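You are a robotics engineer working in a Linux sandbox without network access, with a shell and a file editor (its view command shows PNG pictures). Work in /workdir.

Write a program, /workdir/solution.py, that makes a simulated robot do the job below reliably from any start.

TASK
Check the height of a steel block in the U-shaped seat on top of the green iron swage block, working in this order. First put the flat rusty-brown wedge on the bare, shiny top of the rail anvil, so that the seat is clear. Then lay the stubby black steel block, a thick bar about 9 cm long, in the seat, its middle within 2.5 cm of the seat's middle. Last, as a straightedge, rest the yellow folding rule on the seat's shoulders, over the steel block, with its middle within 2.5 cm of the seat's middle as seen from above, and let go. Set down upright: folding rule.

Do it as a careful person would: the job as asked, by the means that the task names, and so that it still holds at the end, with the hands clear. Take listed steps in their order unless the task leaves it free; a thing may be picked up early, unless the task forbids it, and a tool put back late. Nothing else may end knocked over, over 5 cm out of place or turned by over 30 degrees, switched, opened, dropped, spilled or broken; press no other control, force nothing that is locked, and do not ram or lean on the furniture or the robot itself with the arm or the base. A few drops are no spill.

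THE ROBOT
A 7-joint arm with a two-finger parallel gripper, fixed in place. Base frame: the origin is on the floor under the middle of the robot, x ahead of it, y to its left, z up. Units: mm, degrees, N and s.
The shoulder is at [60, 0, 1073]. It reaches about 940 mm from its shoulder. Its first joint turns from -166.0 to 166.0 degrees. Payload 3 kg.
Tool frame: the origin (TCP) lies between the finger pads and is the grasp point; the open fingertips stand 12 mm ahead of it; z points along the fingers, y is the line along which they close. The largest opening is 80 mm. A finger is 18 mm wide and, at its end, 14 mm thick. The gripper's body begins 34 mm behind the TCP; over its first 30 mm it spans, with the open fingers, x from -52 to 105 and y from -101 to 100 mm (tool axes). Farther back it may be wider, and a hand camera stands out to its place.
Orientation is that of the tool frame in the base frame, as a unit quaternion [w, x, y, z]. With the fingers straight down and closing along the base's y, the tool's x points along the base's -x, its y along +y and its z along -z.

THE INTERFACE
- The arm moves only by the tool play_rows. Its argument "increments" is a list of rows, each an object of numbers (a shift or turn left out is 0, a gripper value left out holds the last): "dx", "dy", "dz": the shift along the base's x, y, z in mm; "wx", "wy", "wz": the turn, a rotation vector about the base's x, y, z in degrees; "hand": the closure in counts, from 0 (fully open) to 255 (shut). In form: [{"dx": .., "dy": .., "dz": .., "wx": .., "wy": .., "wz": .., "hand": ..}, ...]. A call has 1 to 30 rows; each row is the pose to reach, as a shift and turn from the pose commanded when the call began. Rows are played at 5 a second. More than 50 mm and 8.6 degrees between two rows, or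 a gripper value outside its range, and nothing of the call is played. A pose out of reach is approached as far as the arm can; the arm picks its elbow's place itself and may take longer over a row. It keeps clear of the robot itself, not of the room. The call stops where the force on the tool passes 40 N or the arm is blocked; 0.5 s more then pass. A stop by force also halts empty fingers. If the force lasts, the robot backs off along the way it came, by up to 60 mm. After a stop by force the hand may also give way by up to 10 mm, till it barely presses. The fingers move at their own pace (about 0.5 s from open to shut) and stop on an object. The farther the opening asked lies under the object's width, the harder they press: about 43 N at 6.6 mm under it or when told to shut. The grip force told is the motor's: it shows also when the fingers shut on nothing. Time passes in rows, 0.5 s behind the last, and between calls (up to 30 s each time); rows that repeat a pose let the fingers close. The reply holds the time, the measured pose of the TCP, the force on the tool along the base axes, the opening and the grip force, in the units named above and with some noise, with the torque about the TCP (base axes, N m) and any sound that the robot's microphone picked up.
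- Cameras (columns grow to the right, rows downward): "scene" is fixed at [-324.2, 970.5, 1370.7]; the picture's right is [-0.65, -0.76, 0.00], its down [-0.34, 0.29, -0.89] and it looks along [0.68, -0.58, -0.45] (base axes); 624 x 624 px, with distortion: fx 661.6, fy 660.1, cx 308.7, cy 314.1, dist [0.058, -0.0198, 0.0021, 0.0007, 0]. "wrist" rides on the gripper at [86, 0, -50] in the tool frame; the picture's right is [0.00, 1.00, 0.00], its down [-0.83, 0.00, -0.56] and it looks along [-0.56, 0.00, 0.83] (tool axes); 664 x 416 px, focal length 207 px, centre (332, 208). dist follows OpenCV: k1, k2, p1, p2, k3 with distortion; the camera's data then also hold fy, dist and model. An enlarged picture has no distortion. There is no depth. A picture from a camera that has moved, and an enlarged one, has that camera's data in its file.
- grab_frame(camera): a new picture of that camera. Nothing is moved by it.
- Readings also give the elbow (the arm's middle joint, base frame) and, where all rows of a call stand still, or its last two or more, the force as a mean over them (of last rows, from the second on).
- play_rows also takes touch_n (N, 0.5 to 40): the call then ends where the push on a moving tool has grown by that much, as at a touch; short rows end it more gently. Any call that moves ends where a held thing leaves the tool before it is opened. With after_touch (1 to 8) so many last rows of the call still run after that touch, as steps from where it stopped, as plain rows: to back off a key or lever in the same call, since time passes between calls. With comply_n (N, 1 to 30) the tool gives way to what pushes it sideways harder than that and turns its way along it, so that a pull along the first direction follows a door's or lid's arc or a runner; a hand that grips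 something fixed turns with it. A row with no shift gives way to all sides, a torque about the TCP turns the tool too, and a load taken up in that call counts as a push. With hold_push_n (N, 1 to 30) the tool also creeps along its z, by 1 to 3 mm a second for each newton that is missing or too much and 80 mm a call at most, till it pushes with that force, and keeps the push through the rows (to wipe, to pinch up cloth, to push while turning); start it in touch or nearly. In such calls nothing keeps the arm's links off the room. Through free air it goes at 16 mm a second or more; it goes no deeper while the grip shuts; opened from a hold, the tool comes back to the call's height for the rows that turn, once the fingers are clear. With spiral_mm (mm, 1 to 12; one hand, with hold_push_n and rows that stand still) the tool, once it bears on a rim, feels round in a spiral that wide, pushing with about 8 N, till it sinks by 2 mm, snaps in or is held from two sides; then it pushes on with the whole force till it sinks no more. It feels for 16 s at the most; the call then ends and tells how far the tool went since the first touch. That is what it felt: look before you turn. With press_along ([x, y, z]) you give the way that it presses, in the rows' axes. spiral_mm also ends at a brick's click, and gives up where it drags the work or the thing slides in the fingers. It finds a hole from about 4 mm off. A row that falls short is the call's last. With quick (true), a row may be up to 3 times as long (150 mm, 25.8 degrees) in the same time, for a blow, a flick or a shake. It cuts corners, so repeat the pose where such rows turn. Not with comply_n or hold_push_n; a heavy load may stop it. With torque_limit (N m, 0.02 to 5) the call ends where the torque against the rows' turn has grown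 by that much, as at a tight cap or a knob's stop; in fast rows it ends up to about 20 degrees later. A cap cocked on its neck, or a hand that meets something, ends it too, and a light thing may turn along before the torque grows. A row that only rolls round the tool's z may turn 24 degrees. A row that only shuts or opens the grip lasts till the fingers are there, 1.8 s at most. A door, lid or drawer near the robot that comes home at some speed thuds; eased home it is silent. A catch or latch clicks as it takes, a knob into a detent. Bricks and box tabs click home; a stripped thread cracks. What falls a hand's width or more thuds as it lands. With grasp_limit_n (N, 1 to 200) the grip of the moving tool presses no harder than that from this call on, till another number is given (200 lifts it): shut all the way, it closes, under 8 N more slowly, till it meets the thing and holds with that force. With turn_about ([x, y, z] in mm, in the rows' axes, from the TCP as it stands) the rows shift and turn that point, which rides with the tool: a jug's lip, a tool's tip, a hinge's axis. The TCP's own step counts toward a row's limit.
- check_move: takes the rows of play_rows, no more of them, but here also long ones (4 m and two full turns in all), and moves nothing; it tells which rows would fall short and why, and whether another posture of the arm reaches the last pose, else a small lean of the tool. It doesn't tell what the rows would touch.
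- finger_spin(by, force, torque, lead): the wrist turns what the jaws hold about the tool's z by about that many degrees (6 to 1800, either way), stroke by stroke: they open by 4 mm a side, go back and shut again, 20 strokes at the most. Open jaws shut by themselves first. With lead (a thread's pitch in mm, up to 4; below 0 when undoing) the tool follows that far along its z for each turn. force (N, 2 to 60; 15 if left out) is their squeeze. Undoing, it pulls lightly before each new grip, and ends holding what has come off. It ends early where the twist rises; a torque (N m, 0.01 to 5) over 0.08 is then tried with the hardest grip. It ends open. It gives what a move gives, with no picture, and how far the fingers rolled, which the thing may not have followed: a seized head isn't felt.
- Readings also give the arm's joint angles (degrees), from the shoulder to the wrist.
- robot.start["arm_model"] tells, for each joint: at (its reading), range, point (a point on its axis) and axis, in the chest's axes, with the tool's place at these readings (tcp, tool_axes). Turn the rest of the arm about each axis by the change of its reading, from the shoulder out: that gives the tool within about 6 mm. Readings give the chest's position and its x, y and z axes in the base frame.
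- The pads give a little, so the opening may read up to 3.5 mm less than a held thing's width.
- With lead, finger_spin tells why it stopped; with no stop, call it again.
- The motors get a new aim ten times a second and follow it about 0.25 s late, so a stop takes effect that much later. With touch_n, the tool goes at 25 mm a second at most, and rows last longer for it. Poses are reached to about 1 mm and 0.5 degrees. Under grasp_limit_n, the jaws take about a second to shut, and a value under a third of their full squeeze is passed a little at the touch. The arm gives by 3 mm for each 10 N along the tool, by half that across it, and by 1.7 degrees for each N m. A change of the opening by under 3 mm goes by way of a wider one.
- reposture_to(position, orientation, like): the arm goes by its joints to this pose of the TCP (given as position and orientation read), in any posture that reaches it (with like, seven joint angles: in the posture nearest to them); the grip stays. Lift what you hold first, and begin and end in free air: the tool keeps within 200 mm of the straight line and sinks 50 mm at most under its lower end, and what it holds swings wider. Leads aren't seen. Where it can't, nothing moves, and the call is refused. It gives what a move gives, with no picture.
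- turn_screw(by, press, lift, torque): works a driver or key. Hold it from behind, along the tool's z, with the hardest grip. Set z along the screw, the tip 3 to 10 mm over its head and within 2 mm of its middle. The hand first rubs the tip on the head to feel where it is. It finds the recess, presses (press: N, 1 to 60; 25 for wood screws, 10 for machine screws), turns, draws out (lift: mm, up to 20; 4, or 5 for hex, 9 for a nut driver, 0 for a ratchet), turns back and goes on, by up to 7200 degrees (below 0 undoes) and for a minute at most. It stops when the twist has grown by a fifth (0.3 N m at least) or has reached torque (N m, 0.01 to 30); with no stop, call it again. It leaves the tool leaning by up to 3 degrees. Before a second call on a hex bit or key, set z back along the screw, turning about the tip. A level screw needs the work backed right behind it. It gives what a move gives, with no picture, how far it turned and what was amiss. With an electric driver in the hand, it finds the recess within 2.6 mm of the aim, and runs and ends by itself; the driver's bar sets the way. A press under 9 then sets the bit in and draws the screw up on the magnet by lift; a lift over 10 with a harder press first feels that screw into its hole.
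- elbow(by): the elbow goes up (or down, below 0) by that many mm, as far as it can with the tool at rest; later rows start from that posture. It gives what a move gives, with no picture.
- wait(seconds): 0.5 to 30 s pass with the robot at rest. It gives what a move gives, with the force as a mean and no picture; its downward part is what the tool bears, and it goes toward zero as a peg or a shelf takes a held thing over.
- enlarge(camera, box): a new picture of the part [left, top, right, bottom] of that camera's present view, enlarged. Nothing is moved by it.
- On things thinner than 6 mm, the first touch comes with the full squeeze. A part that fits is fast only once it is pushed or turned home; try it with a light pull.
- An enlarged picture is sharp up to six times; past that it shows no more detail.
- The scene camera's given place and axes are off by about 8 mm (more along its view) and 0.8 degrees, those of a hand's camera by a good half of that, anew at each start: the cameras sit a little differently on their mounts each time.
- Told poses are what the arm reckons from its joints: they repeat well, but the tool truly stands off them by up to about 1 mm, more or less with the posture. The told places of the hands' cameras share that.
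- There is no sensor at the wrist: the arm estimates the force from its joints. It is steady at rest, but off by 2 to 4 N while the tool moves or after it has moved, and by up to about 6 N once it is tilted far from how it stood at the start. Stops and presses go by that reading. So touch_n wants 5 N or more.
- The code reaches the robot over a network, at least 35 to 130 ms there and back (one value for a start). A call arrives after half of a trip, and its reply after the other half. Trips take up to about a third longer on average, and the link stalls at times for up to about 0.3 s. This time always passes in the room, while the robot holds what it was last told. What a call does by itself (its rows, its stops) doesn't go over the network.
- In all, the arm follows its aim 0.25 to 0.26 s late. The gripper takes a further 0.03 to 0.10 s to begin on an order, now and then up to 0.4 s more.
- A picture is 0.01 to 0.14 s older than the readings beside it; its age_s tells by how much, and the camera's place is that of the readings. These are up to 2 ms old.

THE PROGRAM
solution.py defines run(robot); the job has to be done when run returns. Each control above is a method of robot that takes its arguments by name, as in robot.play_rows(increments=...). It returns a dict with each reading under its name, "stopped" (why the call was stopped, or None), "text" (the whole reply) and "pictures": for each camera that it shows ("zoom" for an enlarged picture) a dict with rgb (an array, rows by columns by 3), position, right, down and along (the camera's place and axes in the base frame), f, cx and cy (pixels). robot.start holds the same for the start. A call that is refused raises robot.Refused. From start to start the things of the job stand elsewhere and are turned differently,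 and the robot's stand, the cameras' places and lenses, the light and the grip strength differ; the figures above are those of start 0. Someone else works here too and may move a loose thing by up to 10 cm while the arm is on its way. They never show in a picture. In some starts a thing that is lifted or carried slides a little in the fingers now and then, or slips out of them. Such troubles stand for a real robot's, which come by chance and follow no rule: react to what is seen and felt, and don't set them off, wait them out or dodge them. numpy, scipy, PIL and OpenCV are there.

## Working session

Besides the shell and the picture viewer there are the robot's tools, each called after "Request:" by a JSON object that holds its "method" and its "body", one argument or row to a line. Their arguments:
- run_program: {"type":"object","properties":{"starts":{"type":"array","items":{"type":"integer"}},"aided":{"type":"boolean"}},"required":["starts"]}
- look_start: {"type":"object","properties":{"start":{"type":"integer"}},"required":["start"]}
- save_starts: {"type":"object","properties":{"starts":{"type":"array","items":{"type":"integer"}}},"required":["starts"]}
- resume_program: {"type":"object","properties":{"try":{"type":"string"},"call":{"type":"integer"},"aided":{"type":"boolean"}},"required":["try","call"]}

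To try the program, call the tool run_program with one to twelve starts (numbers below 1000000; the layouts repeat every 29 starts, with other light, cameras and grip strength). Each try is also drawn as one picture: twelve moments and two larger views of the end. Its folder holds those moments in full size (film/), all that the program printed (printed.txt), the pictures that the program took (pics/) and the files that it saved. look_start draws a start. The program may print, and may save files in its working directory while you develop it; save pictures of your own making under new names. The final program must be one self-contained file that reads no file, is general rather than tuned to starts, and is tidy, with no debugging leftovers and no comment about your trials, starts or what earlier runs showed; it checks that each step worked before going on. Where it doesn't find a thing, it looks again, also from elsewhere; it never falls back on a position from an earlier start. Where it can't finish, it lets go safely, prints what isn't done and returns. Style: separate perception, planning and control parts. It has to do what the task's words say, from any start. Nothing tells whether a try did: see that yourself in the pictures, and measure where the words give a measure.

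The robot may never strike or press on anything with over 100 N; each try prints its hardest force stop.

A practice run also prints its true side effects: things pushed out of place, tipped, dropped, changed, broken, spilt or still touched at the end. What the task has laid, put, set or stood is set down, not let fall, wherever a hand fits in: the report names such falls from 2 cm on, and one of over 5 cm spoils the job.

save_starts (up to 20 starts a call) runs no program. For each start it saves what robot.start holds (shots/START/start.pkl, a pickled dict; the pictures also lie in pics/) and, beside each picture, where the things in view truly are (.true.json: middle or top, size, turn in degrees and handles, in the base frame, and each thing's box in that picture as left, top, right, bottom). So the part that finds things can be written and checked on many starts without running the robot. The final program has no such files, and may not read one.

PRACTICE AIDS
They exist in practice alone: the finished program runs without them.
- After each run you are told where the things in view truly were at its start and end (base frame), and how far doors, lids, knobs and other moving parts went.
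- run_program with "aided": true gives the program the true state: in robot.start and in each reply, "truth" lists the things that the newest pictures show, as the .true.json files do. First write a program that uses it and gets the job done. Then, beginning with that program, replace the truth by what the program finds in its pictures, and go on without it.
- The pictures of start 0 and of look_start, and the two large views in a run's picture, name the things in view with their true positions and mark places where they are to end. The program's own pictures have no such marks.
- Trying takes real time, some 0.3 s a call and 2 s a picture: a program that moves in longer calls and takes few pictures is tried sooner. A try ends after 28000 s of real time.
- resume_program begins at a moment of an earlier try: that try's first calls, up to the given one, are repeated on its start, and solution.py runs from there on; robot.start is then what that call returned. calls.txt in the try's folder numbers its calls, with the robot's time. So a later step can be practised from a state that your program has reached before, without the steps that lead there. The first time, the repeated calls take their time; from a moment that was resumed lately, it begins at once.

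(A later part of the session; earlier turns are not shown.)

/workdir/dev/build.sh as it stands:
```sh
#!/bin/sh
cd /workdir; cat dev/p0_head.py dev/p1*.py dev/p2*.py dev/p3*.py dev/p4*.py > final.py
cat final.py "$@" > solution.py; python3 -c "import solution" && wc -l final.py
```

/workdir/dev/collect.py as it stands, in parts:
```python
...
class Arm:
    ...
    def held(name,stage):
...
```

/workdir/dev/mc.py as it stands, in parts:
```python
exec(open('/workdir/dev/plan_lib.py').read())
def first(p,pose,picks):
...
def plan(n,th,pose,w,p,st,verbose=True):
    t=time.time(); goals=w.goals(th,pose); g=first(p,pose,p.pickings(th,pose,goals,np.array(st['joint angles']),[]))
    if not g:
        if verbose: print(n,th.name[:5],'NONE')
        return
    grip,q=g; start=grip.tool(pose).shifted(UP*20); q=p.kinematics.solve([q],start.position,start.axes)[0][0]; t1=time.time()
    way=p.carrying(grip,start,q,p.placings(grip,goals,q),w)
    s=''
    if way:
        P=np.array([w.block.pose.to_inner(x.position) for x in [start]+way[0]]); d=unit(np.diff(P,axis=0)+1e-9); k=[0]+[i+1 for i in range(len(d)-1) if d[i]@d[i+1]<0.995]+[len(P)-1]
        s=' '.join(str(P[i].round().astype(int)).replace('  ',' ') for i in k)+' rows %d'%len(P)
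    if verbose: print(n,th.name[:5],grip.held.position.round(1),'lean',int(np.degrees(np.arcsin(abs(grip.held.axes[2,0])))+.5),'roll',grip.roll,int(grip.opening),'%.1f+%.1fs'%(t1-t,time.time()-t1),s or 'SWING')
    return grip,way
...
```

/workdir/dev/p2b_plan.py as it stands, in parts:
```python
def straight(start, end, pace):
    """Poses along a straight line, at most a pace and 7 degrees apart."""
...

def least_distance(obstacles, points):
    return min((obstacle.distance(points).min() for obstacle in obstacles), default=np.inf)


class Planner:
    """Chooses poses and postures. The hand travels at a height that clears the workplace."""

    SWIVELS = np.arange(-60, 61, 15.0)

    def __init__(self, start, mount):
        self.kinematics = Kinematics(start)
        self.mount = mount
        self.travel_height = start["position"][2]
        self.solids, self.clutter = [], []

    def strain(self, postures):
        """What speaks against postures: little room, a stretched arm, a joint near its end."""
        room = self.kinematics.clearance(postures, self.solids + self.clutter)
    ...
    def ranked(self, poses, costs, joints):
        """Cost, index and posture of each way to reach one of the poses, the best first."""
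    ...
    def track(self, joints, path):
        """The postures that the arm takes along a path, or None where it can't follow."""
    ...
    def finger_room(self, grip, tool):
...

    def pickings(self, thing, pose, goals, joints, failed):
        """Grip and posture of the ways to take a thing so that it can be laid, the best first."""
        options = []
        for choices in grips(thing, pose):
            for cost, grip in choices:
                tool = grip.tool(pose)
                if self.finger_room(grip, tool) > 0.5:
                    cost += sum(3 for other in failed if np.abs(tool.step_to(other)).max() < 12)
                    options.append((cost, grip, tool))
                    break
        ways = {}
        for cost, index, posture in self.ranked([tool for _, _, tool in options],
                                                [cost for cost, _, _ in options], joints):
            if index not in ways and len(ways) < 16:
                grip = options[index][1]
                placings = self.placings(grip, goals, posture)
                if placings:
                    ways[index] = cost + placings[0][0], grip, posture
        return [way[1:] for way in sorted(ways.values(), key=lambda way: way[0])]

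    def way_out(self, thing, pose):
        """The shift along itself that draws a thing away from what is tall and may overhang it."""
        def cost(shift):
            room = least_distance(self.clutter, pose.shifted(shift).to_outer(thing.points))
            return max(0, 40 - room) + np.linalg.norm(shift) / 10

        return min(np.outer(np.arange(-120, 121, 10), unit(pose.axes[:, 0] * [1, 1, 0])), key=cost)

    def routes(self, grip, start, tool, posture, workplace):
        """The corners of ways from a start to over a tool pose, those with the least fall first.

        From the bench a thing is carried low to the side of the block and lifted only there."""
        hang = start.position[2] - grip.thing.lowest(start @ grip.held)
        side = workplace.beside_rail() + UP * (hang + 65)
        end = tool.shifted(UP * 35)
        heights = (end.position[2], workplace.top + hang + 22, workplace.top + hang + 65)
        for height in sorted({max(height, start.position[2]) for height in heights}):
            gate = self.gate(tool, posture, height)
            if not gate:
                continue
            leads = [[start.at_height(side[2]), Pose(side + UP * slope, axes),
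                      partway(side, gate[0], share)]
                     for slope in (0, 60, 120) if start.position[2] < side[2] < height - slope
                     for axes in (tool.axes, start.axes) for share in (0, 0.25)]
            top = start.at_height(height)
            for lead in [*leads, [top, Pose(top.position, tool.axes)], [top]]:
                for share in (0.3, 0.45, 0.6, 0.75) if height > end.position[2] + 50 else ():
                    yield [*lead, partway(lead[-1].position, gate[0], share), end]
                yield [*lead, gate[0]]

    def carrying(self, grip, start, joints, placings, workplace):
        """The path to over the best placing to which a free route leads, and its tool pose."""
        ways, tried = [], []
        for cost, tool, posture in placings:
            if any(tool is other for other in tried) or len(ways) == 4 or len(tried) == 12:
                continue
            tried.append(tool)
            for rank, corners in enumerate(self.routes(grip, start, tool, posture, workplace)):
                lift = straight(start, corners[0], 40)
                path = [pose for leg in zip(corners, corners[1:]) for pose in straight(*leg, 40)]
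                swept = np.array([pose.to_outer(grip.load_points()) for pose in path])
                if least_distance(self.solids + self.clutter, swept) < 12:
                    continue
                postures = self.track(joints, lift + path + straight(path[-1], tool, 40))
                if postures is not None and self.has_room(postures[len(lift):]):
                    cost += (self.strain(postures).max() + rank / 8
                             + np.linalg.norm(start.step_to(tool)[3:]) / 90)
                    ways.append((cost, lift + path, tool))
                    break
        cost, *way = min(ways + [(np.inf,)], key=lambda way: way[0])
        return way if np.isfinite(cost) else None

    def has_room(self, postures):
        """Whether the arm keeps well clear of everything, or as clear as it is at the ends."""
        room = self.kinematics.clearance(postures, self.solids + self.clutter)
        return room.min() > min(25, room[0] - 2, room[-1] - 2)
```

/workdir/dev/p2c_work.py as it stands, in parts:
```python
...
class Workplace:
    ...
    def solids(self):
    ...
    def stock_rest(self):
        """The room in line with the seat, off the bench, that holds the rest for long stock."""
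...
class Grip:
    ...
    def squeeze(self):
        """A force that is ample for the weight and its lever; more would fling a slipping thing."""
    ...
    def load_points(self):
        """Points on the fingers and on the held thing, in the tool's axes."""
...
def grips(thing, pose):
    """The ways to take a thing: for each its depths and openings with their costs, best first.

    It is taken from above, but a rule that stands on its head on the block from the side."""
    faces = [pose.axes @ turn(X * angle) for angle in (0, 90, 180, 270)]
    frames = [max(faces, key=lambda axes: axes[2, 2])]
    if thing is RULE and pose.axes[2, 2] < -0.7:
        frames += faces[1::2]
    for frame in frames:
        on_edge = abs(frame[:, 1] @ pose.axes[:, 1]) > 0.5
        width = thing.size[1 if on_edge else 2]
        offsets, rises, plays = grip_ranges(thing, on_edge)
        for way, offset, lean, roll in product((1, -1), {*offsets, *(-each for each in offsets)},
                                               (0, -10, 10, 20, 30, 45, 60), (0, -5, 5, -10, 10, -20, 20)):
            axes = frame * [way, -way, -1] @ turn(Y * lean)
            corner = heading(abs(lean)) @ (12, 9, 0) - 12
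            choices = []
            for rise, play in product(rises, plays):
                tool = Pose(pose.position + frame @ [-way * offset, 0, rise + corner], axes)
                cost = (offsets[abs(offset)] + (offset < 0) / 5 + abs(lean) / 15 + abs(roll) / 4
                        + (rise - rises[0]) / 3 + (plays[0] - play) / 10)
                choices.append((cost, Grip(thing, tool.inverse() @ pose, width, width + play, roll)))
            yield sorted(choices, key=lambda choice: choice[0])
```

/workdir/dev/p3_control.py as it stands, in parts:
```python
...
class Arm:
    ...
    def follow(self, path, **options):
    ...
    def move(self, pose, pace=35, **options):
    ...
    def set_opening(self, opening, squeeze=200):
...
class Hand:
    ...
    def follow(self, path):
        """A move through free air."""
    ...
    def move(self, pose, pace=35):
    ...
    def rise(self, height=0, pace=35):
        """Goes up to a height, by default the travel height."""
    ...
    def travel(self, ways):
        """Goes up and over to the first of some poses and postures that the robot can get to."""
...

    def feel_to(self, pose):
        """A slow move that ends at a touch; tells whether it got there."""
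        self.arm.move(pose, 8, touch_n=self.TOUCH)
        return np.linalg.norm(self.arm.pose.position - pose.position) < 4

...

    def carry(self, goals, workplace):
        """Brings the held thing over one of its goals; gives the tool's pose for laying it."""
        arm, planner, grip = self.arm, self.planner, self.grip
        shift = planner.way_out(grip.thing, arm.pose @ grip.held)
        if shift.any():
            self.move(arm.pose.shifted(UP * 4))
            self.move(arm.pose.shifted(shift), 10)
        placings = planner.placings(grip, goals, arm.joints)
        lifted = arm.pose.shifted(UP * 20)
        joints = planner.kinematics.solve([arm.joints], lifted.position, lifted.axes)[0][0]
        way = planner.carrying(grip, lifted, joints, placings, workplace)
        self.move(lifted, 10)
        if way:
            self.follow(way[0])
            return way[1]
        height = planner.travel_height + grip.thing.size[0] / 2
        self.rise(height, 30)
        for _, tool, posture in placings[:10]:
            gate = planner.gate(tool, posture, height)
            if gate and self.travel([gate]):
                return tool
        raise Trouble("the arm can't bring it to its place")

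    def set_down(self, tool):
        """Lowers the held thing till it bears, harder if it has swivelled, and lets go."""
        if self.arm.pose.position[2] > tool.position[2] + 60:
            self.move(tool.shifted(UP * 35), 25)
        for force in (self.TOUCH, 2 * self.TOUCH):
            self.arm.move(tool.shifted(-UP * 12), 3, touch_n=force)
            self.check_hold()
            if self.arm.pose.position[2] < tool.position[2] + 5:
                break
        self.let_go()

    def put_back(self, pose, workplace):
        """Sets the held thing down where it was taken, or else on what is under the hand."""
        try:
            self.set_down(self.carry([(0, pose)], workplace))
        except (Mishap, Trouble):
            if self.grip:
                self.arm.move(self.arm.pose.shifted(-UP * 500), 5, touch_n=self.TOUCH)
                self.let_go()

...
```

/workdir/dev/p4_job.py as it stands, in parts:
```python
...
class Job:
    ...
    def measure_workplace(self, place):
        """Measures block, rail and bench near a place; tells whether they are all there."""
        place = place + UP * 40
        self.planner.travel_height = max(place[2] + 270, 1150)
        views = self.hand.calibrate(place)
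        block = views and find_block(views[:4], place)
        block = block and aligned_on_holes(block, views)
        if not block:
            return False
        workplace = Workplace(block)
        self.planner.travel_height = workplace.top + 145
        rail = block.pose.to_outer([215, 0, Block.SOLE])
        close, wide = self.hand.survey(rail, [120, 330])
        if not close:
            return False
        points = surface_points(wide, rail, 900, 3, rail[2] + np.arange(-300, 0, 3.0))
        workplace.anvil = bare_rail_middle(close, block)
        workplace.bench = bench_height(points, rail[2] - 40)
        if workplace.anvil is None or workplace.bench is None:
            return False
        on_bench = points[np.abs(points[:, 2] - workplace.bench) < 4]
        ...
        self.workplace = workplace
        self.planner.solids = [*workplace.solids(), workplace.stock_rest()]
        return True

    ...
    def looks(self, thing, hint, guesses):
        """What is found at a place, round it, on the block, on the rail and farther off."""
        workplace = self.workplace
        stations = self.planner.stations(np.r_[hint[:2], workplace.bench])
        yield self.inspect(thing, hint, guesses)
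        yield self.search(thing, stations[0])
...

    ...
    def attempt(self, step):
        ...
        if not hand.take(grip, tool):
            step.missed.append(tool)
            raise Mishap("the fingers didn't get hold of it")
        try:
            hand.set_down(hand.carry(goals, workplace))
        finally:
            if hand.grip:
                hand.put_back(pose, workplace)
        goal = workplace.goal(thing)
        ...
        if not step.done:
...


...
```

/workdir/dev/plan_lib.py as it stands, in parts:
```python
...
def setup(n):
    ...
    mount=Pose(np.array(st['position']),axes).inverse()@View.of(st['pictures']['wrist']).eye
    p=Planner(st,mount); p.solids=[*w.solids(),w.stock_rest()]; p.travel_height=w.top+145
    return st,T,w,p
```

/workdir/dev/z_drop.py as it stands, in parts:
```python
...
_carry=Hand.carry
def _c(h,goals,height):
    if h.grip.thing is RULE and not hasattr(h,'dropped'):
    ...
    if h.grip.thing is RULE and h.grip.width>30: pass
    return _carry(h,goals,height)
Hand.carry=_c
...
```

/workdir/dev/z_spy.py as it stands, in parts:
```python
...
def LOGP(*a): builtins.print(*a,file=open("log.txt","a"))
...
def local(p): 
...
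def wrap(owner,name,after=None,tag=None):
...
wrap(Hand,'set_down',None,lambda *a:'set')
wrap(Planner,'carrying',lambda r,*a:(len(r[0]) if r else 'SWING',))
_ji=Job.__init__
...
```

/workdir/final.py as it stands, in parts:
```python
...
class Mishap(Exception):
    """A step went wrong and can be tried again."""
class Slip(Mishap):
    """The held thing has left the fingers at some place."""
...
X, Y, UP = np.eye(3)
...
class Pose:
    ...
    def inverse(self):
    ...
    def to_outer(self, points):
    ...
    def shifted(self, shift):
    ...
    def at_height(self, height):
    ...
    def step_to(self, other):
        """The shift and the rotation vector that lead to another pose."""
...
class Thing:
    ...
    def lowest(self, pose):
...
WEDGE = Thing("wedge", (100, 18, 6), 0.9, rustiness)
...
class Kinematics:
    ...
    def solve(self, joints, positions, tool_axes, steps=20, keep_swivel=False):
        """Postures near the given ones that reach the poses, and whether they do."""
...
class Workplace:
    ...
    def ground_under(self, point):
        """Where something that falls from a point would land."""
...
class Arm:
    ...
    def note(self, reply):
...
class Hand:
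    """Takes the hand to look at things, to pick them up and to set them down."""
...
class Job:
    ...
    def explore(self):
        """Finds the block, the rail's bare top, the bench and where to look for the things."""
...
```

```bash
cd /workdir && cat > dev/ed.py <<'E'
def sub(p,*pairs):
    if isinstance(pairs[0],str): pairs=[pairs]
    p='/workdir/dev/'+p; s=open(p).read()
    for a,b in pairs:
        assert s.count(a)==1,(p,a,s.count(a))
        s=s.replace(a,b)
    open(p,'w').write(s)
def between(p,a,b,new):
    p='/workdir/dev/'+p; s=open(p).read(); i=s.index(a); j=s.index(b,i) if b else len(s)
    open(p,'w').write(s[:i]+new+s[j:])
E
mkdir -p bak && cp -r dev bak/dev_$(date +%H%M) && python3 dev/e.py && sed -i "s/p.placings(grip,goals,q)/p.placings(grip,start,goals,q)/; s/'roll',grip.roll,/'skew',grip.held.step_to(grip.lying)[3:].round(),/" dev/mc.py && export OMP_NUM_THREADS=1 && python3 dev/mc.py 0 1 2 3 4 5 6 7 8 9 10 11 12 13 14 15 16 17 18 19 99 101 | cut -c1-200 | sort -k2,2 -s
```

```text
0 foldi [0. 0. 3.] lean 0 skew [0. 0. 0.] 42 1.0+0.1s [-231 -474 -240] [-231 -474 -195] [ 30 -230 -195] [ 30 -230  72] [-3 0 72] rows 25
1 foldi [0. 0. 3.] lean 0 skew [0. 0. 0.] 42 1.0+0.1s [-231 -474 -240] [-231 -474 -195] [ 30 -230 -195] [ 30 -230  72] [-3 0 72] rows 25
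2 foldi [48.5  0.  13. ] lean 10 skew [0. 0. 0.] 42 1.0+0.4s [-195 -440 -239] [-195 -440 -194] [ 30 -230 -134] [ 30 -230  73] [47 0 73] rows 23
3 foldi [45.2  0.  22.1] lean 20 skew [0. 0. 0.] 42 1.3+0.4s [-195 -440 -238] [-195 -440 -193] [ 30 -230 -133] [ 30 -230  74] [47 0 74] rows 23
4 foldi [0. 0. 3.] lean 0 skew [0. 0. 0.] 42 1.0+0.3s [-230 -476 -240] [-230 -476 -195] [ 30 -230 -195] [ 30 -230  72] [-3 0 72] rows 25
5 foldi [48.5  0.  13. ] lean 10 skew [0. 0. 0.] 42 1.0+0.4s [-195 -440 -239] [-195 -440 -194] [ 30 -230 -134] [ 30 -230  73] [47 0 73] rows 23
6 foldi [0. 0. 3.] lean 0 skew [0. 0. 0.] 42 1.0+0.1s [-231 -474 -240] [-231 -474 -195] [ 30 -230 -195] [ 30 -230  72] [-3 0 72] rows 25
7 foldi [48.5  0.  13. ] lean 10 skew [0. 0. 0.] 42 1.0+0.4s [-195 -440 -239] [-195 -440 -194] [ 30 -230 -134] [ 30 -230  73] [47 0 73] rows 23
8 foldi [48.5  0.  13. ] lean 10 skew [0. 0. 0.] 42 1.0+0.4s [-195 -440 -239] [-195 -440 -194] [ 30 -230 -134] [ 30 -230  73] [47 0 73] rows 23
9 foldi [0. 0. 3.] lean 0 skew [0. 0. 0.] 42 1.3+0.1s [-230 -476 -240] [-230 -476 -195] [ 30 -230 -195] [ 30 -230  72] [-3 0 72] rows 25
10 foldi [0. 0. 3.] lean 0 skew [0. 0. 0.] 42 1.0+0.3s [-231 -475 -240] [-231 -475 -195] [ 30 -230 -195] [ 30 -230  72] [-3 0 72] rows 25
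11 foldi [0. 0. 3.] lean 0 skew [0. 0. 0.] 42 1.0+0.1s [-232 -474 -240] [-232 -474 -195] [ 30 -230 -195] [ 30 -230  72] [-3 0 72] rows 25
12 foldi [0. 0. 3.] lean 0 skew [0. 0. 0.] 42 1.0+0.1s [-232 -474 -240] [-232 -474 -195] [ 30 -230 -195] [ 30 -230  72] [-3 0 72] rows 25
13 foldi [0. 0. 3.] lean 0 skew [0. 0. 0.] 42 0.9+0.3s [-230 -476 -240] [-230 -476 -195] [ 30 -230 -195] [ 30 -230  72] [-3 0 72] rows 25
14 foldi [0. 0. 3.] lean 0 skew [0. 0. 0.] 42 1.2+0.3s [-229 -477 -240] [-229 -477 -195] [ 30 -230 -195] [ 30 -230  72] [-3 0 72] rows 25
15 foldi [45.2  0.  22.1] lean 20 skew [-5.  0. -2.] 42 0.9+0.4s [-196 -440 -238] [-196 -440 -192] [ 30 -230 -132] [ 34 -173  75] [47 0 75] rows 22
16 foldi [0. 0. 3.] lean 0 skew [0. 0. 0.] 42 0.9+0.1s [-232 -474 -240] [-232 -474 -195] [ 30 -230 -195] [ 30 -230  72] [-3 0 72] rows 25
17 foldi [0. 0. 3.] lean 0 skew [0. 0. 0.] 42 1.0+0.3s [-230 -476 -240] [-230 -476 -195] [ 30 -230 -195] [ 30 -230  72] [-3 0 72] rows 25
18 foldi [45.2  0.  22.1] lean 20 skew [-5.  0. -2.] 42 1.0+0.4s [-196 -440 -238] [-196 -440 -192] [ 30 -230 -132] [ 34 -173  75] [47 0 75] rows 22
19 foldi [45.2  0.  22.1] lean 20 skew [-5.  0. -2.] 42 1.0+0.4s [-196 -440 -238] [-196 -440 -192] [ 30 -230 -132] [ 34 -173  75] [47 0 75] rows 22
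99 foldi [0. 0. 3.] lean 0 skew [0. 0. 0.] 42 1.0+0.1s [-232 -474 -240] [-232 -474 -195] [ 30 -230 -195] [ 30 -230  72] [-3 0 72] rows 25
101 foldi [0. 0. 3.] lean 0 skew [0. 0. 0.] 42 1.2+0.3s [-229 -477 -240] [-229 -477 -195] [ 30 -230 -195] [ 30 -230  72] [-3 0 72] rows 25
0 steel [-28.   0.   1.] lean 0 skew [0. 0. 0.] 48 0.4+0.4s [  0 -256 -246] [  0 -256 -201] [ 30 -230 -201] [ 30 -230  66] [ 0 -40 66] rows 22
1 steel [-28.   0.   1.] lean 0 skew [0. 0. 0.] 48 0.4+0.4s [  0 -256 -246] [  0 -256 -201] [ 30 -230 -201] [ 30 -230  66] [ 0 -40 66] rows 22
2 steel [27.2  0.   7.2] lean 10 skew [0. 0. 0.] 48 0.4+1.8s [ -1 -256 -245] [ -1 -256 -200] [ 30 -230 -200] [ 30 -230  67] [ 0 -43 67] rows 22
3 steel [27.2  0.   7.2] lean 10 skew [0. 0. 0.] 48 0.4+1.8s [  0 -256 -245] [  0 -256 -200] [ 30 -230 -200] [ 30 -230  67] [ 0 -43 67] rows 22
4 steel [-28.   0.   1.] lean 0 skew [0. 0. 0.] 48 0.4+0.4s [  0 -256 -246] [  0 -256 -201] [ 30 -230 -201] [ 30 -230  66] [ 0 -40 66] rows 22
5 steel [-28.   0.   1.] lean 0 skew [0. 0. 0.] 48 0.4+0.4s [ -1 -256 -246] [ -1 -256 -201] [ 30 -230 -201] [ 30 -230  66] [ 0 -40 66] rows 22
6 steel [-28.   0.   1.] lean 0 skew [0. 0. 0.] 48 0.4+0.4s [  0 -256 -246] [  0 -256 -201] [ 30 -230 -201] [ 30 -230  66] [ 0 -40 66] rows 22
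7 steel [-28.   0.   1.] lean 0 skew [0. 0. 0.] 48 0.4+0.4s [ -1 -256 -246] [ -1 -256 -201] [ 30 -230 -201] [ 30 -230  66] [ 0 -40 66] rows 22
8 steel [27.2  0.   7.2] lean 10 skew [0. 0. 0.] 48 0.4+1.8s [ -1 -256 -245] [ -1 -256 -200] [ 30 -230 -200] [ 30 -230  67] [ 0 -43 67] rows 22
9 steel [-28.  -0.   1.] lean 0 skew [0. 0. 0.] 48 0.4+0.4s [  0 -256 -246] [  0 -256 -201] [ 30 -230 -201] [ 30 -230  66] [ 0 -40 66] rows 22
10 steel [-28.  -0.   1.] lean 0 skew [0. 0. 0.] 48 0.4+0.4s [ -1 -256 -246] [ -1 -256 -201] [ 30 -230 -201] [ 30 -230  66] [ 0 -40 66] rows 22
11 steel [28.  0.  1.] lean 0 skew [0. 0. 0.] 48 0.4+1.7s [ -1 -255 -246] [ -1 -255 -201] [ 30 -230 -201] [ 30 -230  66] [ 0 -40 66] rows 22
12 steel [28.  0.  1.] lean 0 skew [0. 0. 0.] 48 0.4+1.7s [ -1 -255 -246] [ -1 -255 -201] [ 30 -230 -201] [ 30 -230  66] [ 0 -40 66] rows 22
13 steel [-28.   0.   1.] lean 0 skew [0. 0. 0.] 48 0.4+0.3s [  0 -256 -246] [  0 -256 -201] [ 30 -230 -201] [ 30 -230  66] [ 0 -40 66] rows 22
14 steel [-28.   0.   1.] lean 0 skew [0. 0. 0.] 48 0.5+0.4s [  1 -257 -246] [  1 -257 -201] [ 30 -230 -201] [ 30 -230  66] [ 0 -40 66] rows 22
15 steel [-28.   0.   1.] lean 0 skew [0. 0. 0.] 48 0.3+0.4s [ -1 -256 -246] [ -1 -256 -201] [ 30 -230 -201] [ 30 -230  66] [ 0 -40 66] rows 22
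16 steel [-28.   0.   1.] lean 0 skew [0. 0. 0.] 48 0.3+0.4s [ -1 -255 -246] [ -1 -255 -201] [ 30 -230 -201] [ 23 -182  66] [ 0 -40 66] rows 21
17 steel [-28.   0.   1.] lean 0 skew [0. 0. 0.] 48 0.4+0.4s [  0 -256 -246] [  0 -256 -201] [ 30 -230 -201] [ 30 -230  66] [ 0 -40 66] rows 22
18 steel [-28.   0.   1.] lean 0 skew [0. 0. 0.] 48 0.4+0.4s [ -1 -256 -246] [ -1 -256 -201] [ 30 -230 -201] [ 30 -230  66] [ 0 -40 66] rows 22
19 steel [-28.   0.   1.] lean 0 skew [0. 0. 0.] 48 0.4+0.4s [ -1 -256 -246] [ -1 -256 -201] [ 30 -230 -201] [ 30 -230  66] [ 0 -40 66] rows 22
99 steel [-28.   0.   1.] lean 0 skew [0. 0. 0.] 48 0.4+0.4s [ -1 -255 -246] [ -1 -255 -201] [ 30 -230 -201] [ 23 -182  66] [ 0 -40 66] rows 21
101 steel [-28.   0.   1.] lean 0 skew [0. 0. 0.] 48 0.4+0.4s [  1 -257 -246] [  1 -257 -201] [ 30 -230 -201] [ 30 -230  66] [ 0 -40 66] rows 22
0 wedge [-4.2  0.   6.7] lean 10 skew [0. 0. 0.] 32 1.8+0.1s [-1 -1 61] [-1 -1 61] [86 2 61] [217  0 -83] rows 17
1 wedge [-4.2  0.   6.7] lean 10 skew [0. 0. 0.] 32 1.7+0.1s [-1 -1 61] [-1 -1 61] [86 2 61] [217  0 -83] rows 17
2 wedge [-6.9  0.   4.7] lean 10 skew [0. 0. 0.] 32 1.6+1.0s [-4 -4 60] [-4 -4 60] [94 -2 60] [214  0 -84] rows 17
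3 wedge [-4.2  0.   6.7] lean 10 skew [0. 0. 0.] 32 1.9+1.3s [-1 -1 61] [-1 -1 61] [97 -1 61] [217  0 -83] rows 17
4 wedge [-6.9  0.   4.7] lean 10 skew [0. 0. 0.] 32 1.6+0.3s [-4 -4 60] [-4 -4 60] [94 -2 60] [214  0 -84] rows 17
5 wedge [-6.9  0.   4.7] lean 10 skew [0. 0. 0.] 32 1.6+0.3s [-4 -3 60] [-4 -3 60] [84 3 60] [214  0 -84] rows 17
6 wedge [-4.2  0.   6.7] lean 10 skew [0. 0. 0.] 32 1.8+0.1s [-1 -1 61] [-1 -1 61] [86 2 61] [217  0 -83] rows 17
7 wedge [-6.9  0.   4.7] lean 10 skew [0. 0. 0.] 32 1.6+0.3s [-4 -3 60] [-4 -3 60] [84 3 60] [214  0 -84] rows 17
8 wedge [-6.9  0.   4.7] lean 10 skew [0. 0. 0.] 32 1.6+1.0s [-4 -4 60] [-4 -4 60] [94 -2 60] [214  0 -84] rows 17
9 wedge [-6.9  0.   4.7] lean 10 skew [0. 0. 0.] 32 1.9+0.3s [-4 -4 60] [-4 -4 60] [94 -2 60] [214  0 -84] rows 17
10 wedge [-6.9  0.   4.7] lean 10 skew [0. 0. 0.] 32 1.6+0.3s [-4 -4 60] [-4 -4 60] [94 -2 60] [214  0 -84] rows 17
11 wedge [-6.9  0.   4.7] lean 10 skew [0. 0. 0.] 32 1.7+1.0s [-4 -3 60] [-4 -3 60] [94 -2 60] [214  0 -84] rows 17
12 wedge [6. 0. 6.] lean 0 skew [0. 0. 0.] 32 1.6+0.6s [-4 -3 60] [-4 -3 60] [134 -1 60] [226  0 -84] rows 31
13 wedge [-6.9  0.   4.7] lean 10 skew [0. 0. 0.] 32 1.5+0.3s [-4 -4 60] [-4 -4 60] [94 -2 60] [214  0 -84] rows 17
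14 wedge [-6.9  0.   4.7] lean 10 skew [0. 0. 0.] 32 1.9+0.3s [-4 -5 60] [-4 -5 60] [84 1 60] [214  0 -84] rows 17
15 wedge [-6.9  0.   4.7] lean 10 skew [0. 0. 0.] 32 1.5+0.3s [-4 -4 60] [-4 -4 60] [94 -2 60] [214  0 -84] rows 17
16 wedge [-6.9  0.   4.7] lean 10 skew [0. 0. 0.] 32 1.5+0.9s [-4 -3 60] [-4 -3 60] [94 -2 60] [214  0 -84] rows 17
17 wedge [-6.9  0.   4.7] lean 10 skew [0. 0. 0.] 32 1.5+0.3s [-4 -4 60] [-4 -4 60] [94 -2 60] [214  0 -84] rows 17
18 wedge [-6.9  0.   4.7] lean 10 skew [0. 0. 0.] 32 1.6+0.3s [-4 -4 60] [-4 -4 60] [94 -2 60] [214  0 -84] rows 17
19 wedge [-6.9  0.   4.7] lean 10 skew [0. 0. 0.] 32 1.6+0.3s [-4 -4 60] [-4 -4 60] [94 -2 60] [214  0 -84] rows 17
99 wedge [-6.9  0.   4.7] lean 10 skew [0. 0. 0.] 32 1.6+0.9s [-4 -3 60] [-4 -3 60] [94 -2 60] [214  0 -84] rows 17
101 wedge [-6.9  0.   4.7] lean 10 skew [0. 0. 0.] 32 1.9+0.3s [-4 -5 60] [-4 -5 60] [84 1 60] [214  0 -84] rows 17
```

```bash
cd /workdir && cat > dev/e.py <<'E'
exec(open('/workdir/dev/ed.py').read())
between('p2b_plan.py','    def pickings(','    def way_out(','''    def pickings(self, thing, pose, goals, joints, failed):
        """Grip and posture of the ways to take a thing so that it can be laid, the best first."""
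        options = []
        for choices in grips(thing, pose):
            for cost, grip in choices:
                tool = grip.tool(pose)
                if self.finger_room(grip, tool) > 0.5:
                    cost += sum(3 for other in failed if np.abs(tool.step_to(other)).max() < 12)
                    options.append((cost, grip, tool))
                    break
        ways = {}
        for cost, index, posture in self.ranked([tool for _, _, tool in options],
                                                [cost for cost, _, _ in options], joints):
            if index not in ways and len(ways) < 20:
                _, grip, tool = options[index]
                placings = self.placings(grip, tool, goals, posture)
                if placings:
                    ways[index] = cost + placings[0][0], cost, grip, posture
        routed = []
        for rank, (_, cost, grip, posture) in enumerate(sorted(ways.values(), key=by_cost)):
            way = rank < 5 and self.carrying(grip, grip.tool(pose), posture, goals)
            routed.append((cost + (way[0] if way else 100), grip, posture))
        return [way[1:] for way in sorted(routed, key=by_cost)]

''')
between('p2b_plan.py','    def carrying(','    def has_room(','''    def carrying(self, grip, start, joints, goals):
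        """Cost and path of the best free way to over a goal, with the tool's pose there, or None."""
        start = start.shifted(UP * self.LIFT)
        joints = self.kinematics.solve([joints], start.position, start.axes)[0][0]
        ways, tried = [], []
        for cost, tool, posture in self.placings(grip, start, goals, joints):
            if any(tool is other for other in tried) or len(ways) == 3 or len(tried) == 12:
                continue
            tried.append(tool)
            for rank, corners in enumerate(self.routes(grip, start, tool, posture)):
                lift = straight(start, corners[0], 40)
                path = [pose for leg in zip(corners, corners[1:]) for pose in straight(*leg, 40)]
                swept = np.array([pose.to_outer(grip.load_points()) for pose in path])
                if least_distance(self.solids + self.clutter, swept) < 12:
                    continue
                postures = self.track(joints, lift + path + straight(path[-1], tool, 40))
                if postures is not None and self.has_room(postures[len(lift):]):
                    cost += self.strain(postures).max() + rank / 8
                    ways.append((cost, lift + path, tool))
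                    break
        return min((way for way in ways if np.isfinite(way[0])), key=by_cost, default=None)

''')
sub('p2b_plan.py',('''    def routes(self, grip, start, tool, posture, workplace):''','''    def routes(self, grip, start, tool, posture):'''),
('''        hang = start.position[2] - grip.thing.lowest(start @ grip.held)
''','''        workplace = self.workplace
        hang = start.position[2] - grip.thing.lowest(start @ grip.held)
'''),
('''    SWIVELS = np.arange(-60, 61, 15.0)
''','''    SWIVELS = np.arange(-60, 61, 15.0)
    LIFT = 20
'''),
('''        self.solids, self.clutter = [], []
''','''        self.workplace, self.solids, self.clutter = None, [], []

    def work_at(self, workplace):
        self.workplace = workplace
        self.solids = [*workplace.solids(), workplace.stock_rest()]
'''),
('''def least_distance(''','''def by_cost(way):
    return way[0]


def least_distance('''))
sub('p2c_work.py','key=lambda choice: choice[0]','key=by_cost')
between('p3_control.py','    def carry(','    def set_down(','''    def carry(self, goals):
        """Brings the held thing over one of its goals; gives the tool's pose for laying it."""
        arm, planner, grip = self.arm, self.planner, self.grip
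        shift = planner.way_out(grip.thing, arm.pose @ grip.held)
        if shift.any():
            self.move(arm.pose.shifted(UP * 4))
            self.move(arm.pose.shifted(shift), 10)
        way = planner.carrying(grip, arm.pose, arm.joints, goals)
        placings = planner.placings(grip, arm.pose, goals, arm.joints)
        if placings:
            self.move(arm.pose.shifted(UP * planner.LIFT), 10)
            if way:
                _, path, tool = way
                self.follow(path)
                return tool
            height = planner.travel_height + grip.thing.size[0] / 2
            self.rise(height, 30)
            for _, tool, posture in placings[:10]:
                gate = planner.gate(tool, posture, height)
                if gate and self.travel([gate]):
                    return tool
        raise Mishap("the arm can't bring it to its place")

''')
sub('p3_control.py',('def put_back(self, pose, workplace):','def put_back(self, pose):'),('self.carry([(0, pose)], workplace)','self.carry([(0, pose)])'),('except (Mishap, Trouble):','except Mishap:'))
between('p3_control.py','    def feel_to(','    def carry(','''    def feel_to(self, pose, shortfall=4):
        """A slow move that ends at a touch; tells whether it got there."""
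        self.arm.move(pose, 8, touch_n=self.TOUCH)
        return np.linalg.norm(self.arm.pose.position - pose.position) < shortfall

    def reach_round(self, grip, tool):
        """Brings the open fingers down to a tool pose; tells whether nothing was in their way.

        For the thin wedge they feel for what it lies on and stay just above that."""
        ahead = tool.axes[:, 2]
        if not self.feel_to(tool.shifted(-30 * ahead)):
            return False
        if grip.thing is not WEDGE:
            return self.feel_to(tool)
        deep = self.feel_to(tool.shifted(3 * ahead), 10)
        self.arm.move(self.arm.pose.shifted(-ahead))
        return deep

    def take(self, grip, tool):
        """Goes down to a tool pose and shuts the fingers; tells whether they hold the thing."""
        hover = self.arm.pose
        if self.reach_round(grip, tool):
            self.arm.set_opening(0, grip.squeeze())
            if self.arm.squeeze > 3 and -5 < self.arm.opening - grip.width < 4:
                self.grip = replace(grip, held=self.arm.pose.inverse() @ tool @ grip.held)
                return True
            self.arm.set_opening(grip.opening)
        self.arm.move(hover, 15)
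        return False

''')
sub('p4_job.py',('''        self.planner.solids = [*workplace.solids(), workplace.stock_rest()]
''','''        self.planner.work_at(workplace)
'''),('hand.carry(goals, workplace)','hand.carry(goals)'),('''                hand.put_back(pose, workplace)''','''                step.missed.append(tool)
                hand.put_back(pose)'''))
sub('plan_lib.py','p.solids=[*w.solids(),w.stock_rest()]','p.work_at(w)')
sub('mc.py',('''start=grip.tool(pose).shifted(UP*20); q=p.kinematics.solve([q],start.position,start.axes)[0][0]; t1''','start=grip.tool(pose); t1'),('way=p.carrying(grip,start,q,p.placings(grip,start,goals,q),w)','way=p.carrying(grip,start,q,goals); way=way and way[1:]'))
sub('z_spy.py',"""wrap(Planner,'carrying',lambda r,*a:(len(r[0]) if r else 'SWING',))""","""_carrying=Planner.carrying
def _cy(*a):
    import sys
    r=_carrying(*a)
    if sys._getframe(1).f_code.co_name=='carry': LOGP('  route',len(r[1]) if r else 'SWING')
    return r
Planner.carrying=_cy""")
sub('z_drop.py',('def _c(h,goals,height):','def _c(h,goals):'),('_carry(h,goals,height)','_carry(h,goals)'))
E
python3 dev/e.py && export OMP_NUM_THREADS=1 && python3 dev/mc.py 0 2 3 5 11 12 15 16 | cut -c1-200 | sort -k2,2 -s
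```

```text
0 foldi [0. 0. 3.] lean 0 skew [0. 0. 0.] 42 1.5+0.1s [-231 -474 -260] [-231 -474 -195] [ 30 -230 -195] [ 30 -230  72] [-3 0 72] rows 25
2 foldi [48.5  0.  13. ] lean 10 skew [0. 0. 0.] 42 2.7+0.3s [-195 -440 -259] [-195 -440 -194] [ 30 -230 -134] [ 30 -230  73] [47 0 73] rows 23
3 foldi [45.2  0.  22.1] lean 20 skew [0. 0. 0.] 42 3.2+0.3s [-195 -440 -258] [-195 -440 -193] [ 30 -230 -133] [ 30 -230  74] [47 0 74] rows 23
5 foldi [48.5  0.  13. ] lean 10 skew [0. 0. 0.] 42 2.7+0.3s [-195 -440 -259] [-195 -440 -194] [ 30 -230 -134] [ 30 -230  73] [47 0 73] rows 23
11 foldi [0. 0. 3.] lean 0 skew [0. 0. 0.] 42 1.6+0.1s [-232 -474 -260] [-232 -474 -195] [ 30 -230 -195] [ 30 -230  72] [-3 0 72] rows 25
12 foldi [0. 0. 3.] lean 0 skew [0. 0. 0.] 42 1.7+0.1s [-232 -474 -260] [-232 -474 -195] [ 30 -230 -195] [ 30 -230  72] [-3 0 72] rows 25
15 foldi [48.5  0.  13. ] lean 10 skew [-5.  0. -1.] 42 2.9+0.3s [-196 -440 -259] [-196 -440 -193] [ 30 -230 -133] [ 30 -230  74] [47 0 74] rows 23
16 foldi [0. 0. 3.] lean 0 skew [0. 0. 0.] 42 1.8+0.1s [-232 -474 -260] [-232 -474 -195] [ 30 -230 -195] [ 30 -230  72] [-3 0 72] rows 25
0 steel [25.2  0.  12.7] lean 20 skew [0. 0. 0.] 48 5.5+1.3s [  0 -256 -264] [  0 -256 -199] [ 30 -230 -199] [ 30 -230  51] [ 0 -43 51] rows 22
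2 steel [25.2  0.  12.7] lean 20 skew [0. 0. 0.] 48 6.2+1.5s [ -1 -256 -264] [ -1 -256 -199] [ 30 -230 -199] [ 30 -230  51] [ 0 -43 51] rows 22
3 steel [25.2  0.  12.7] lean 20 skew [0. 0. 0.] 48 6.5+1.6s [  0 -256 -264] [  0 -256 -199] [ 30 -230 -199] [ 30 -230  51] [ 0 -43 51] rows 22
5 steel [25.2  0.  12.7] lean 20 skew [0. 0. 0.] 48 5.8+1.4s [ -1 -256 -264] [ -1 -256 -199] [ 30 -230 -199] [ 22 -183  51] [ 0 -43 51] rows 21
11 steel [25.2  0.  12.7] lean 20 skew [0. 0. 0.] 48 6.0+1.4s [ -1 -255 -264] [ -1 -255 -199] [ 30 -230 -199] [ 30 -230  51] [ 0 -43 51] rows 22
12 steel [25.2  0.  12.7] lean 20 skew [0. 0. 0.] 48 7.3+1.5s [ -1 -255 -264] [ -1 -255 -199] [ 30 -230 -199] [ 30 -230  51] [ 0 -43 51] rows 22
15 steel [25.2 -0.  12.7] lean 20 skew [0. 0. 0.] 48 6.0+1.4s [ -1 -256 -264] [ -1 -256 -199] [ 30 -230 -199] [ 22 -183  51] [ 0 -43 51] rows 21
16 steel [25.2  0.  12.7] lean 20 skew [0. 0. 0.] 48 5.9+1.5s [ -1 -255 -264] [ -1 -255 -199] [ 30 -230 -199] [ 30 -230  51] [ 0 -43 51] rows 22
0 wedge [-4.2  0.   6.7] lean 10 skew [0. 0. 0.] 32 2.2+0.1s [-1 -1 41] [-1 -1 61] [-1 -1 61] [86 2 61] [217  0 -83] rows 17
2 wedge [-6.9  0.   4.7] lean 10 skew [0. 0. 0.] 32 5.8+1.0s [-4 -4 40] [-4 -4 60] [-4 -4 60] [94 -2 60] [214  0 -84] rows 17
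3 wedge [-4.2  0.   6.7] lean 10 skew [0. 0. 0.] 32 5.8+0.1s [-1 -1 41] [-1 -1 61] [-1 -1 61] [97 -1 61] [217  0 -83] rows 17
5 wedge [-1.5  0.   8.7] lean 10 skew [0. 0. 0.] 32 2.5+0.1s [ 0 1 43] [ 0 1 63] [ 0 1 63] [89 5 63] [220  0 -81] rows 17
11 wedge [-4.2  0.   6.7] lean 10 skew [0. 0. 0.] 32 4.4+0.1s [-1 -1 41] [-1 -1 61] [-1 -1 61] [97 -1 61] [217  0 -83] rows 17
12 wedge [-6.9  0.   4.7] lean 10 skew [0. 0. 0.] 32 5.6+1.0s [-4 -3 40] [-4 -3 60] [-4 -3 60] [94 -2 60] [214  0 -84] rows 17
15 wedge [-6.9  0.   4.7] lean 10 skew [0. 0. 0.] 32 2.9+0.2s [-4 -4 40] [-4 -4 60] [-4 -4 60] [94 -2 60] [214  0 -84] rows 17
16 wedge [-4.2  0.   6.7] lean 10 skew [0. 0. 0.] 32 4.6+0.1s [-1 -1 41] [-1 -1 61] [-1 -1 61] [97 -1 61] [217  0 -83] rows 17
```

```bash
cd /workdir && cat > dev/e.py <<'E'
exec(open('/workdir/dev/ed.py').read())
sub('p2b_plan.py',('for rank, corners in enumerate(self.routes(grip, start, tool, posture)):','for corners in self.routes(grip, start, tool, posture):'),
('''                    cost += self.strain(postures).max() + rank / 8
''','''                    cost += self.strain(postures).max() + self.risk(grip, lift + path)
'''),
('''    def has_room(''','''    def risk(self, grip, path):
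        """What speaks against a path: how long it keeps the held thing how far above ground."""
        places = [pose.to_outer(grip.held.position) for pose in path]
        return sum((place - self.workplace.ground_under(place))[2] for place in places) / 1000

    def has_room(''')
)
E
python3 dev/e.py && export OMP_NUM_THREADS=1 && python3 dev/mc.py 0 2 3 5 11 12 15 16 | cut -c1-200 | sort -k2,2 -s
```

```text
0 foldi [0. 0. 3.] lean 0 skew [0. 0. 0.] 42 1.4+0.1s [-231 -474 -260] [-231 -474 -195] [ 30 -230 -195] [ 30 -230  72] [-3 0 72] rows 25
2 foldi [48.5  0.  13. ] lean 10 skew [0. 0. 0.] 42 2.6+0.3s [-195 -440 -259] [-195 -440 -194] [ 30 -230 -134] [ 30 -230  73] [47 0 73] rows 23
3 foldi [45.2  0.  22.1] lean 20 skew [0. 0. 0.] 42 2.8+0.3s [-195 -440 -258] [-195 -440 -193] [ 30 -230 -133] [ 30 -230  74] [47 0 74] rows 23
5 foldi [48.5  0.  13. ] lean 10 skew [0. 0. 0.] 42 2.5+0.3s [-195 -440 -259] [-195 -440 -194] [ 30 -230 -134] [ 30 -230  73] [47 0 73] rows 23
11 foldi [0. 0. 3.] lean 0 skew [0. 0. 0.] 42 1.7+0.1s [-232 -474 -260] [-232 -474 -195] [ 30 -230 -195] [ 30 -230  72] [-3 0 72] rows 25
12 foldi [0. 0. 3.] lean 0 skew [0. 0. 0.] 42 1.6+0.1s [-232 -474 -260] [-232 -474 -195] [ 30 -230 -195] [ 30 -230  72] [-3 0 72] rows 25
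15 foldi [45.2  0.  22.1] lean 20 skew [-5.  0. -2.] 42 2.8+0.3s [-196 -440 -258] [-196 -440 -192] [ 30 -230 -132] [ 34 -173  75] [47 0 75] rows 22
16 foldi [0. 0. 3.] lean 0 skew [0. 0. 0.] 42 1.7+0.1s [-232 -474 -260] [-232 -474 -195] [ 30 -230 -195] [ 30 -230  72] [-3 0 72] rows 25
0 steel [27.2  0.   7.2] lean 10 skew [0. 0. 0.] 48 5.7+1.7s [  0 -256 -265] [  0 -256 -200] [ 30 -230 -200] [ 30 -230  67] [ 0 -43 67] rows 22
2 steel [27.2  0.   7.2] lean 10 skew [0. 0. 0.] 48 5.8+1.8s [ -1 -256 -265] [ -1 -256 -200] [ 30 -230 -200] [ 30 -230  67] [ 0 -43 67] rows 22
3 steel [25.2  0.  12.7] lean 20 skew [0. 0. 0.] 48 6.2+1.4s [  0 -256 -264] [  0 -256 -199] [ 30 -230 -199] [ 30 -230  51] [ 0 -43 51] rows 22
5 steel [25.2  0.  12.7] lean 20 skew [0. 0. 0.] 48 5.1+1.3s [ -1 -256 -264] [ -1 -256 -199] [ 30 -230 -199] [ 22 -183  51] [ 0 -43 51] rows 21
11 steel [27.2  0.   7.2] lean 10 skew [0. 0. 0.] 48 5.7+1.6s [ -1 -255 -265] [ -1 -255 -200] [ 30 -230 -200] [ 30 -230  67] [ 0 -43 67] rows 22
12 steel [27.2  0.   7.2] lean 10 skew [0. 0. 0.] 48 7.0+1.7s [ -1 -255 -265] [ -1 -255 -200] [ 30 -230 -200] [ 30 -230  67] [ 0 -43 67] rows 22
15 steel [25.2 -0.  12.7] lean 20 skew [0. 0. 0.] 48 5.7+1.4s [ -1 -256 -264] [ -1 -256 -199] [ 30 -230 -199] [ 22 -183  51] [ 0 -43 51] rows 21
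16 steel [27.2  0.   7.2] lean 10 skew [0. 0. 0.] 48 6.0+1.8s [ -1 -255 -265] [ -1 -255 -200] [ 30 -230 -200] [ 30 -230  67] [ 0 -43 67] rows 22
0 wedge [-4.2  0.   6.7] lean 10 skew [0. 0. 0.] 32 2.3+0.1s [-1 -1 41] [-1 -1 61] [-1 -1 61] [86 2 61] [217  0 -83] rows 17
2 wedge [-6.9  0.   4.7] lean 10 skew [0. 0. 0.] 32 5.4+0.9s [-4 -4 40] [-4 -4 60] [-4 -4 60] [94 -2 60] [214  0 -84] rows 17
3 wedge [-4.2  0.   6.7] lean 10 skew [0. 0. 0.] 32 5.5+0.1s [-1 -1 41] [-1 -1 61] [-1 -1 61] [97 -1 61] [217  0 -83] rows 17
5 wedge [-1.5  0.   8.7] lean 10 skew [0. 0. 0.] 32 2.3+0.1s [ 0 1 43] [ 0 1 63] [ 0 1 63] [89 5 63] [220  0 -81] rows 17
11 wedge [-4.2  0.   6.7] lean 10 skew [0. 0. 0.] 32 4.0+0.1s [-1 -1 41] [-1 -1 61] [-1 -1 61] [97 -1 61] [217  0 -83] rows 17
12 wedge [-6.9  0.   4.7] lean 10 skew [0. 0. 0.] 32 5.5+1.0s [-4 -3 40] [-4 -3 60] [-4 -3 60] [94 -2 60] [214  0 -84] rows 17
15 wedge [-6.9  0.   4.7] lean 10 skew [0. 0. 0.] 32 2.8+0.2s [-4 -4 40] [-4 -4 60] [-4 -4 60] [94 -2 60] [214  0 -84] rows 17
16 wedge [-4.2  0.   6.7] lean 10 skew [0. 0. 0.] 32 4.8+0.1s [-1 -1 41] [-1 -1 61] [-1 -1 61] [97 -1 61] [217  0 -83] rows 17
```

```bash
cd /workdir && cat > dev/z_fall.py <<'E'

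# ---- dev overlay: let the wedge fall beside the block, to practise the recovery
_carry2=Hand.carry
RNG=None
def _c2(h,goals):
    w=h.planner.workplace; a=h.arm; grip=h.grip
    here=local((a.pose@grip.held).position)
    if grip.thing is WEDGE and getattr(h,'due',False) and len(goals)>1:
        way=h.planner.carrying(grip,a.pose,a.joints,goals)
        if way:
            h.due=False; tool=way[2]; off=tool.position-(tool@grip.held).position
            at=lambda x,z: Pose(w.block.pose.to_outer([x,0,z])+off,tool.axes)
            h.move(a.pose.at_height(at(0,58).position[2])); h.move(Pose(a.pose.position,tool.axes)); h.move(at(-20,58))
            x=RNG.uniform(45,150); n=4; counts=int(255*(1-45/80))
            rows=[dict(zip(a.ROW_KEYS,a.pose.step_to(at(-20+(x+60)*(i+1)/n,58)).tolist())) for i in range(n)]
            rows[-1]['hand']=counts
            a.note(a.robot.play_rows(increments=rows+[rows[-1]]*3)); h.grip=None
            LOGP('FALL',round(x))
            raise Slip(at(x,58).position)
    return _carry2(h,goals)
Hand.carry=_c2
def _jr(j):
    global RNG
    RNG=np.random.default_rng(int(SPY.start['pictures']['wrist']['rgb'].sum()))
    j.explore(); j.explore=lambda:None; j.steps=j.steps[:1]; j.ATTEMPTS=7
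    for k in range(3):
        j.hand.due=True; j.steps[0].done=False; j.steps[0].missed=[]
        _jrun(j); LOGP('RECOVERED')
_jrun=Job.run
Job.run=_jr
E
dev/build.sh dev/z_spy.py dev/z_fall.py
```

```text
1608 final.py
```

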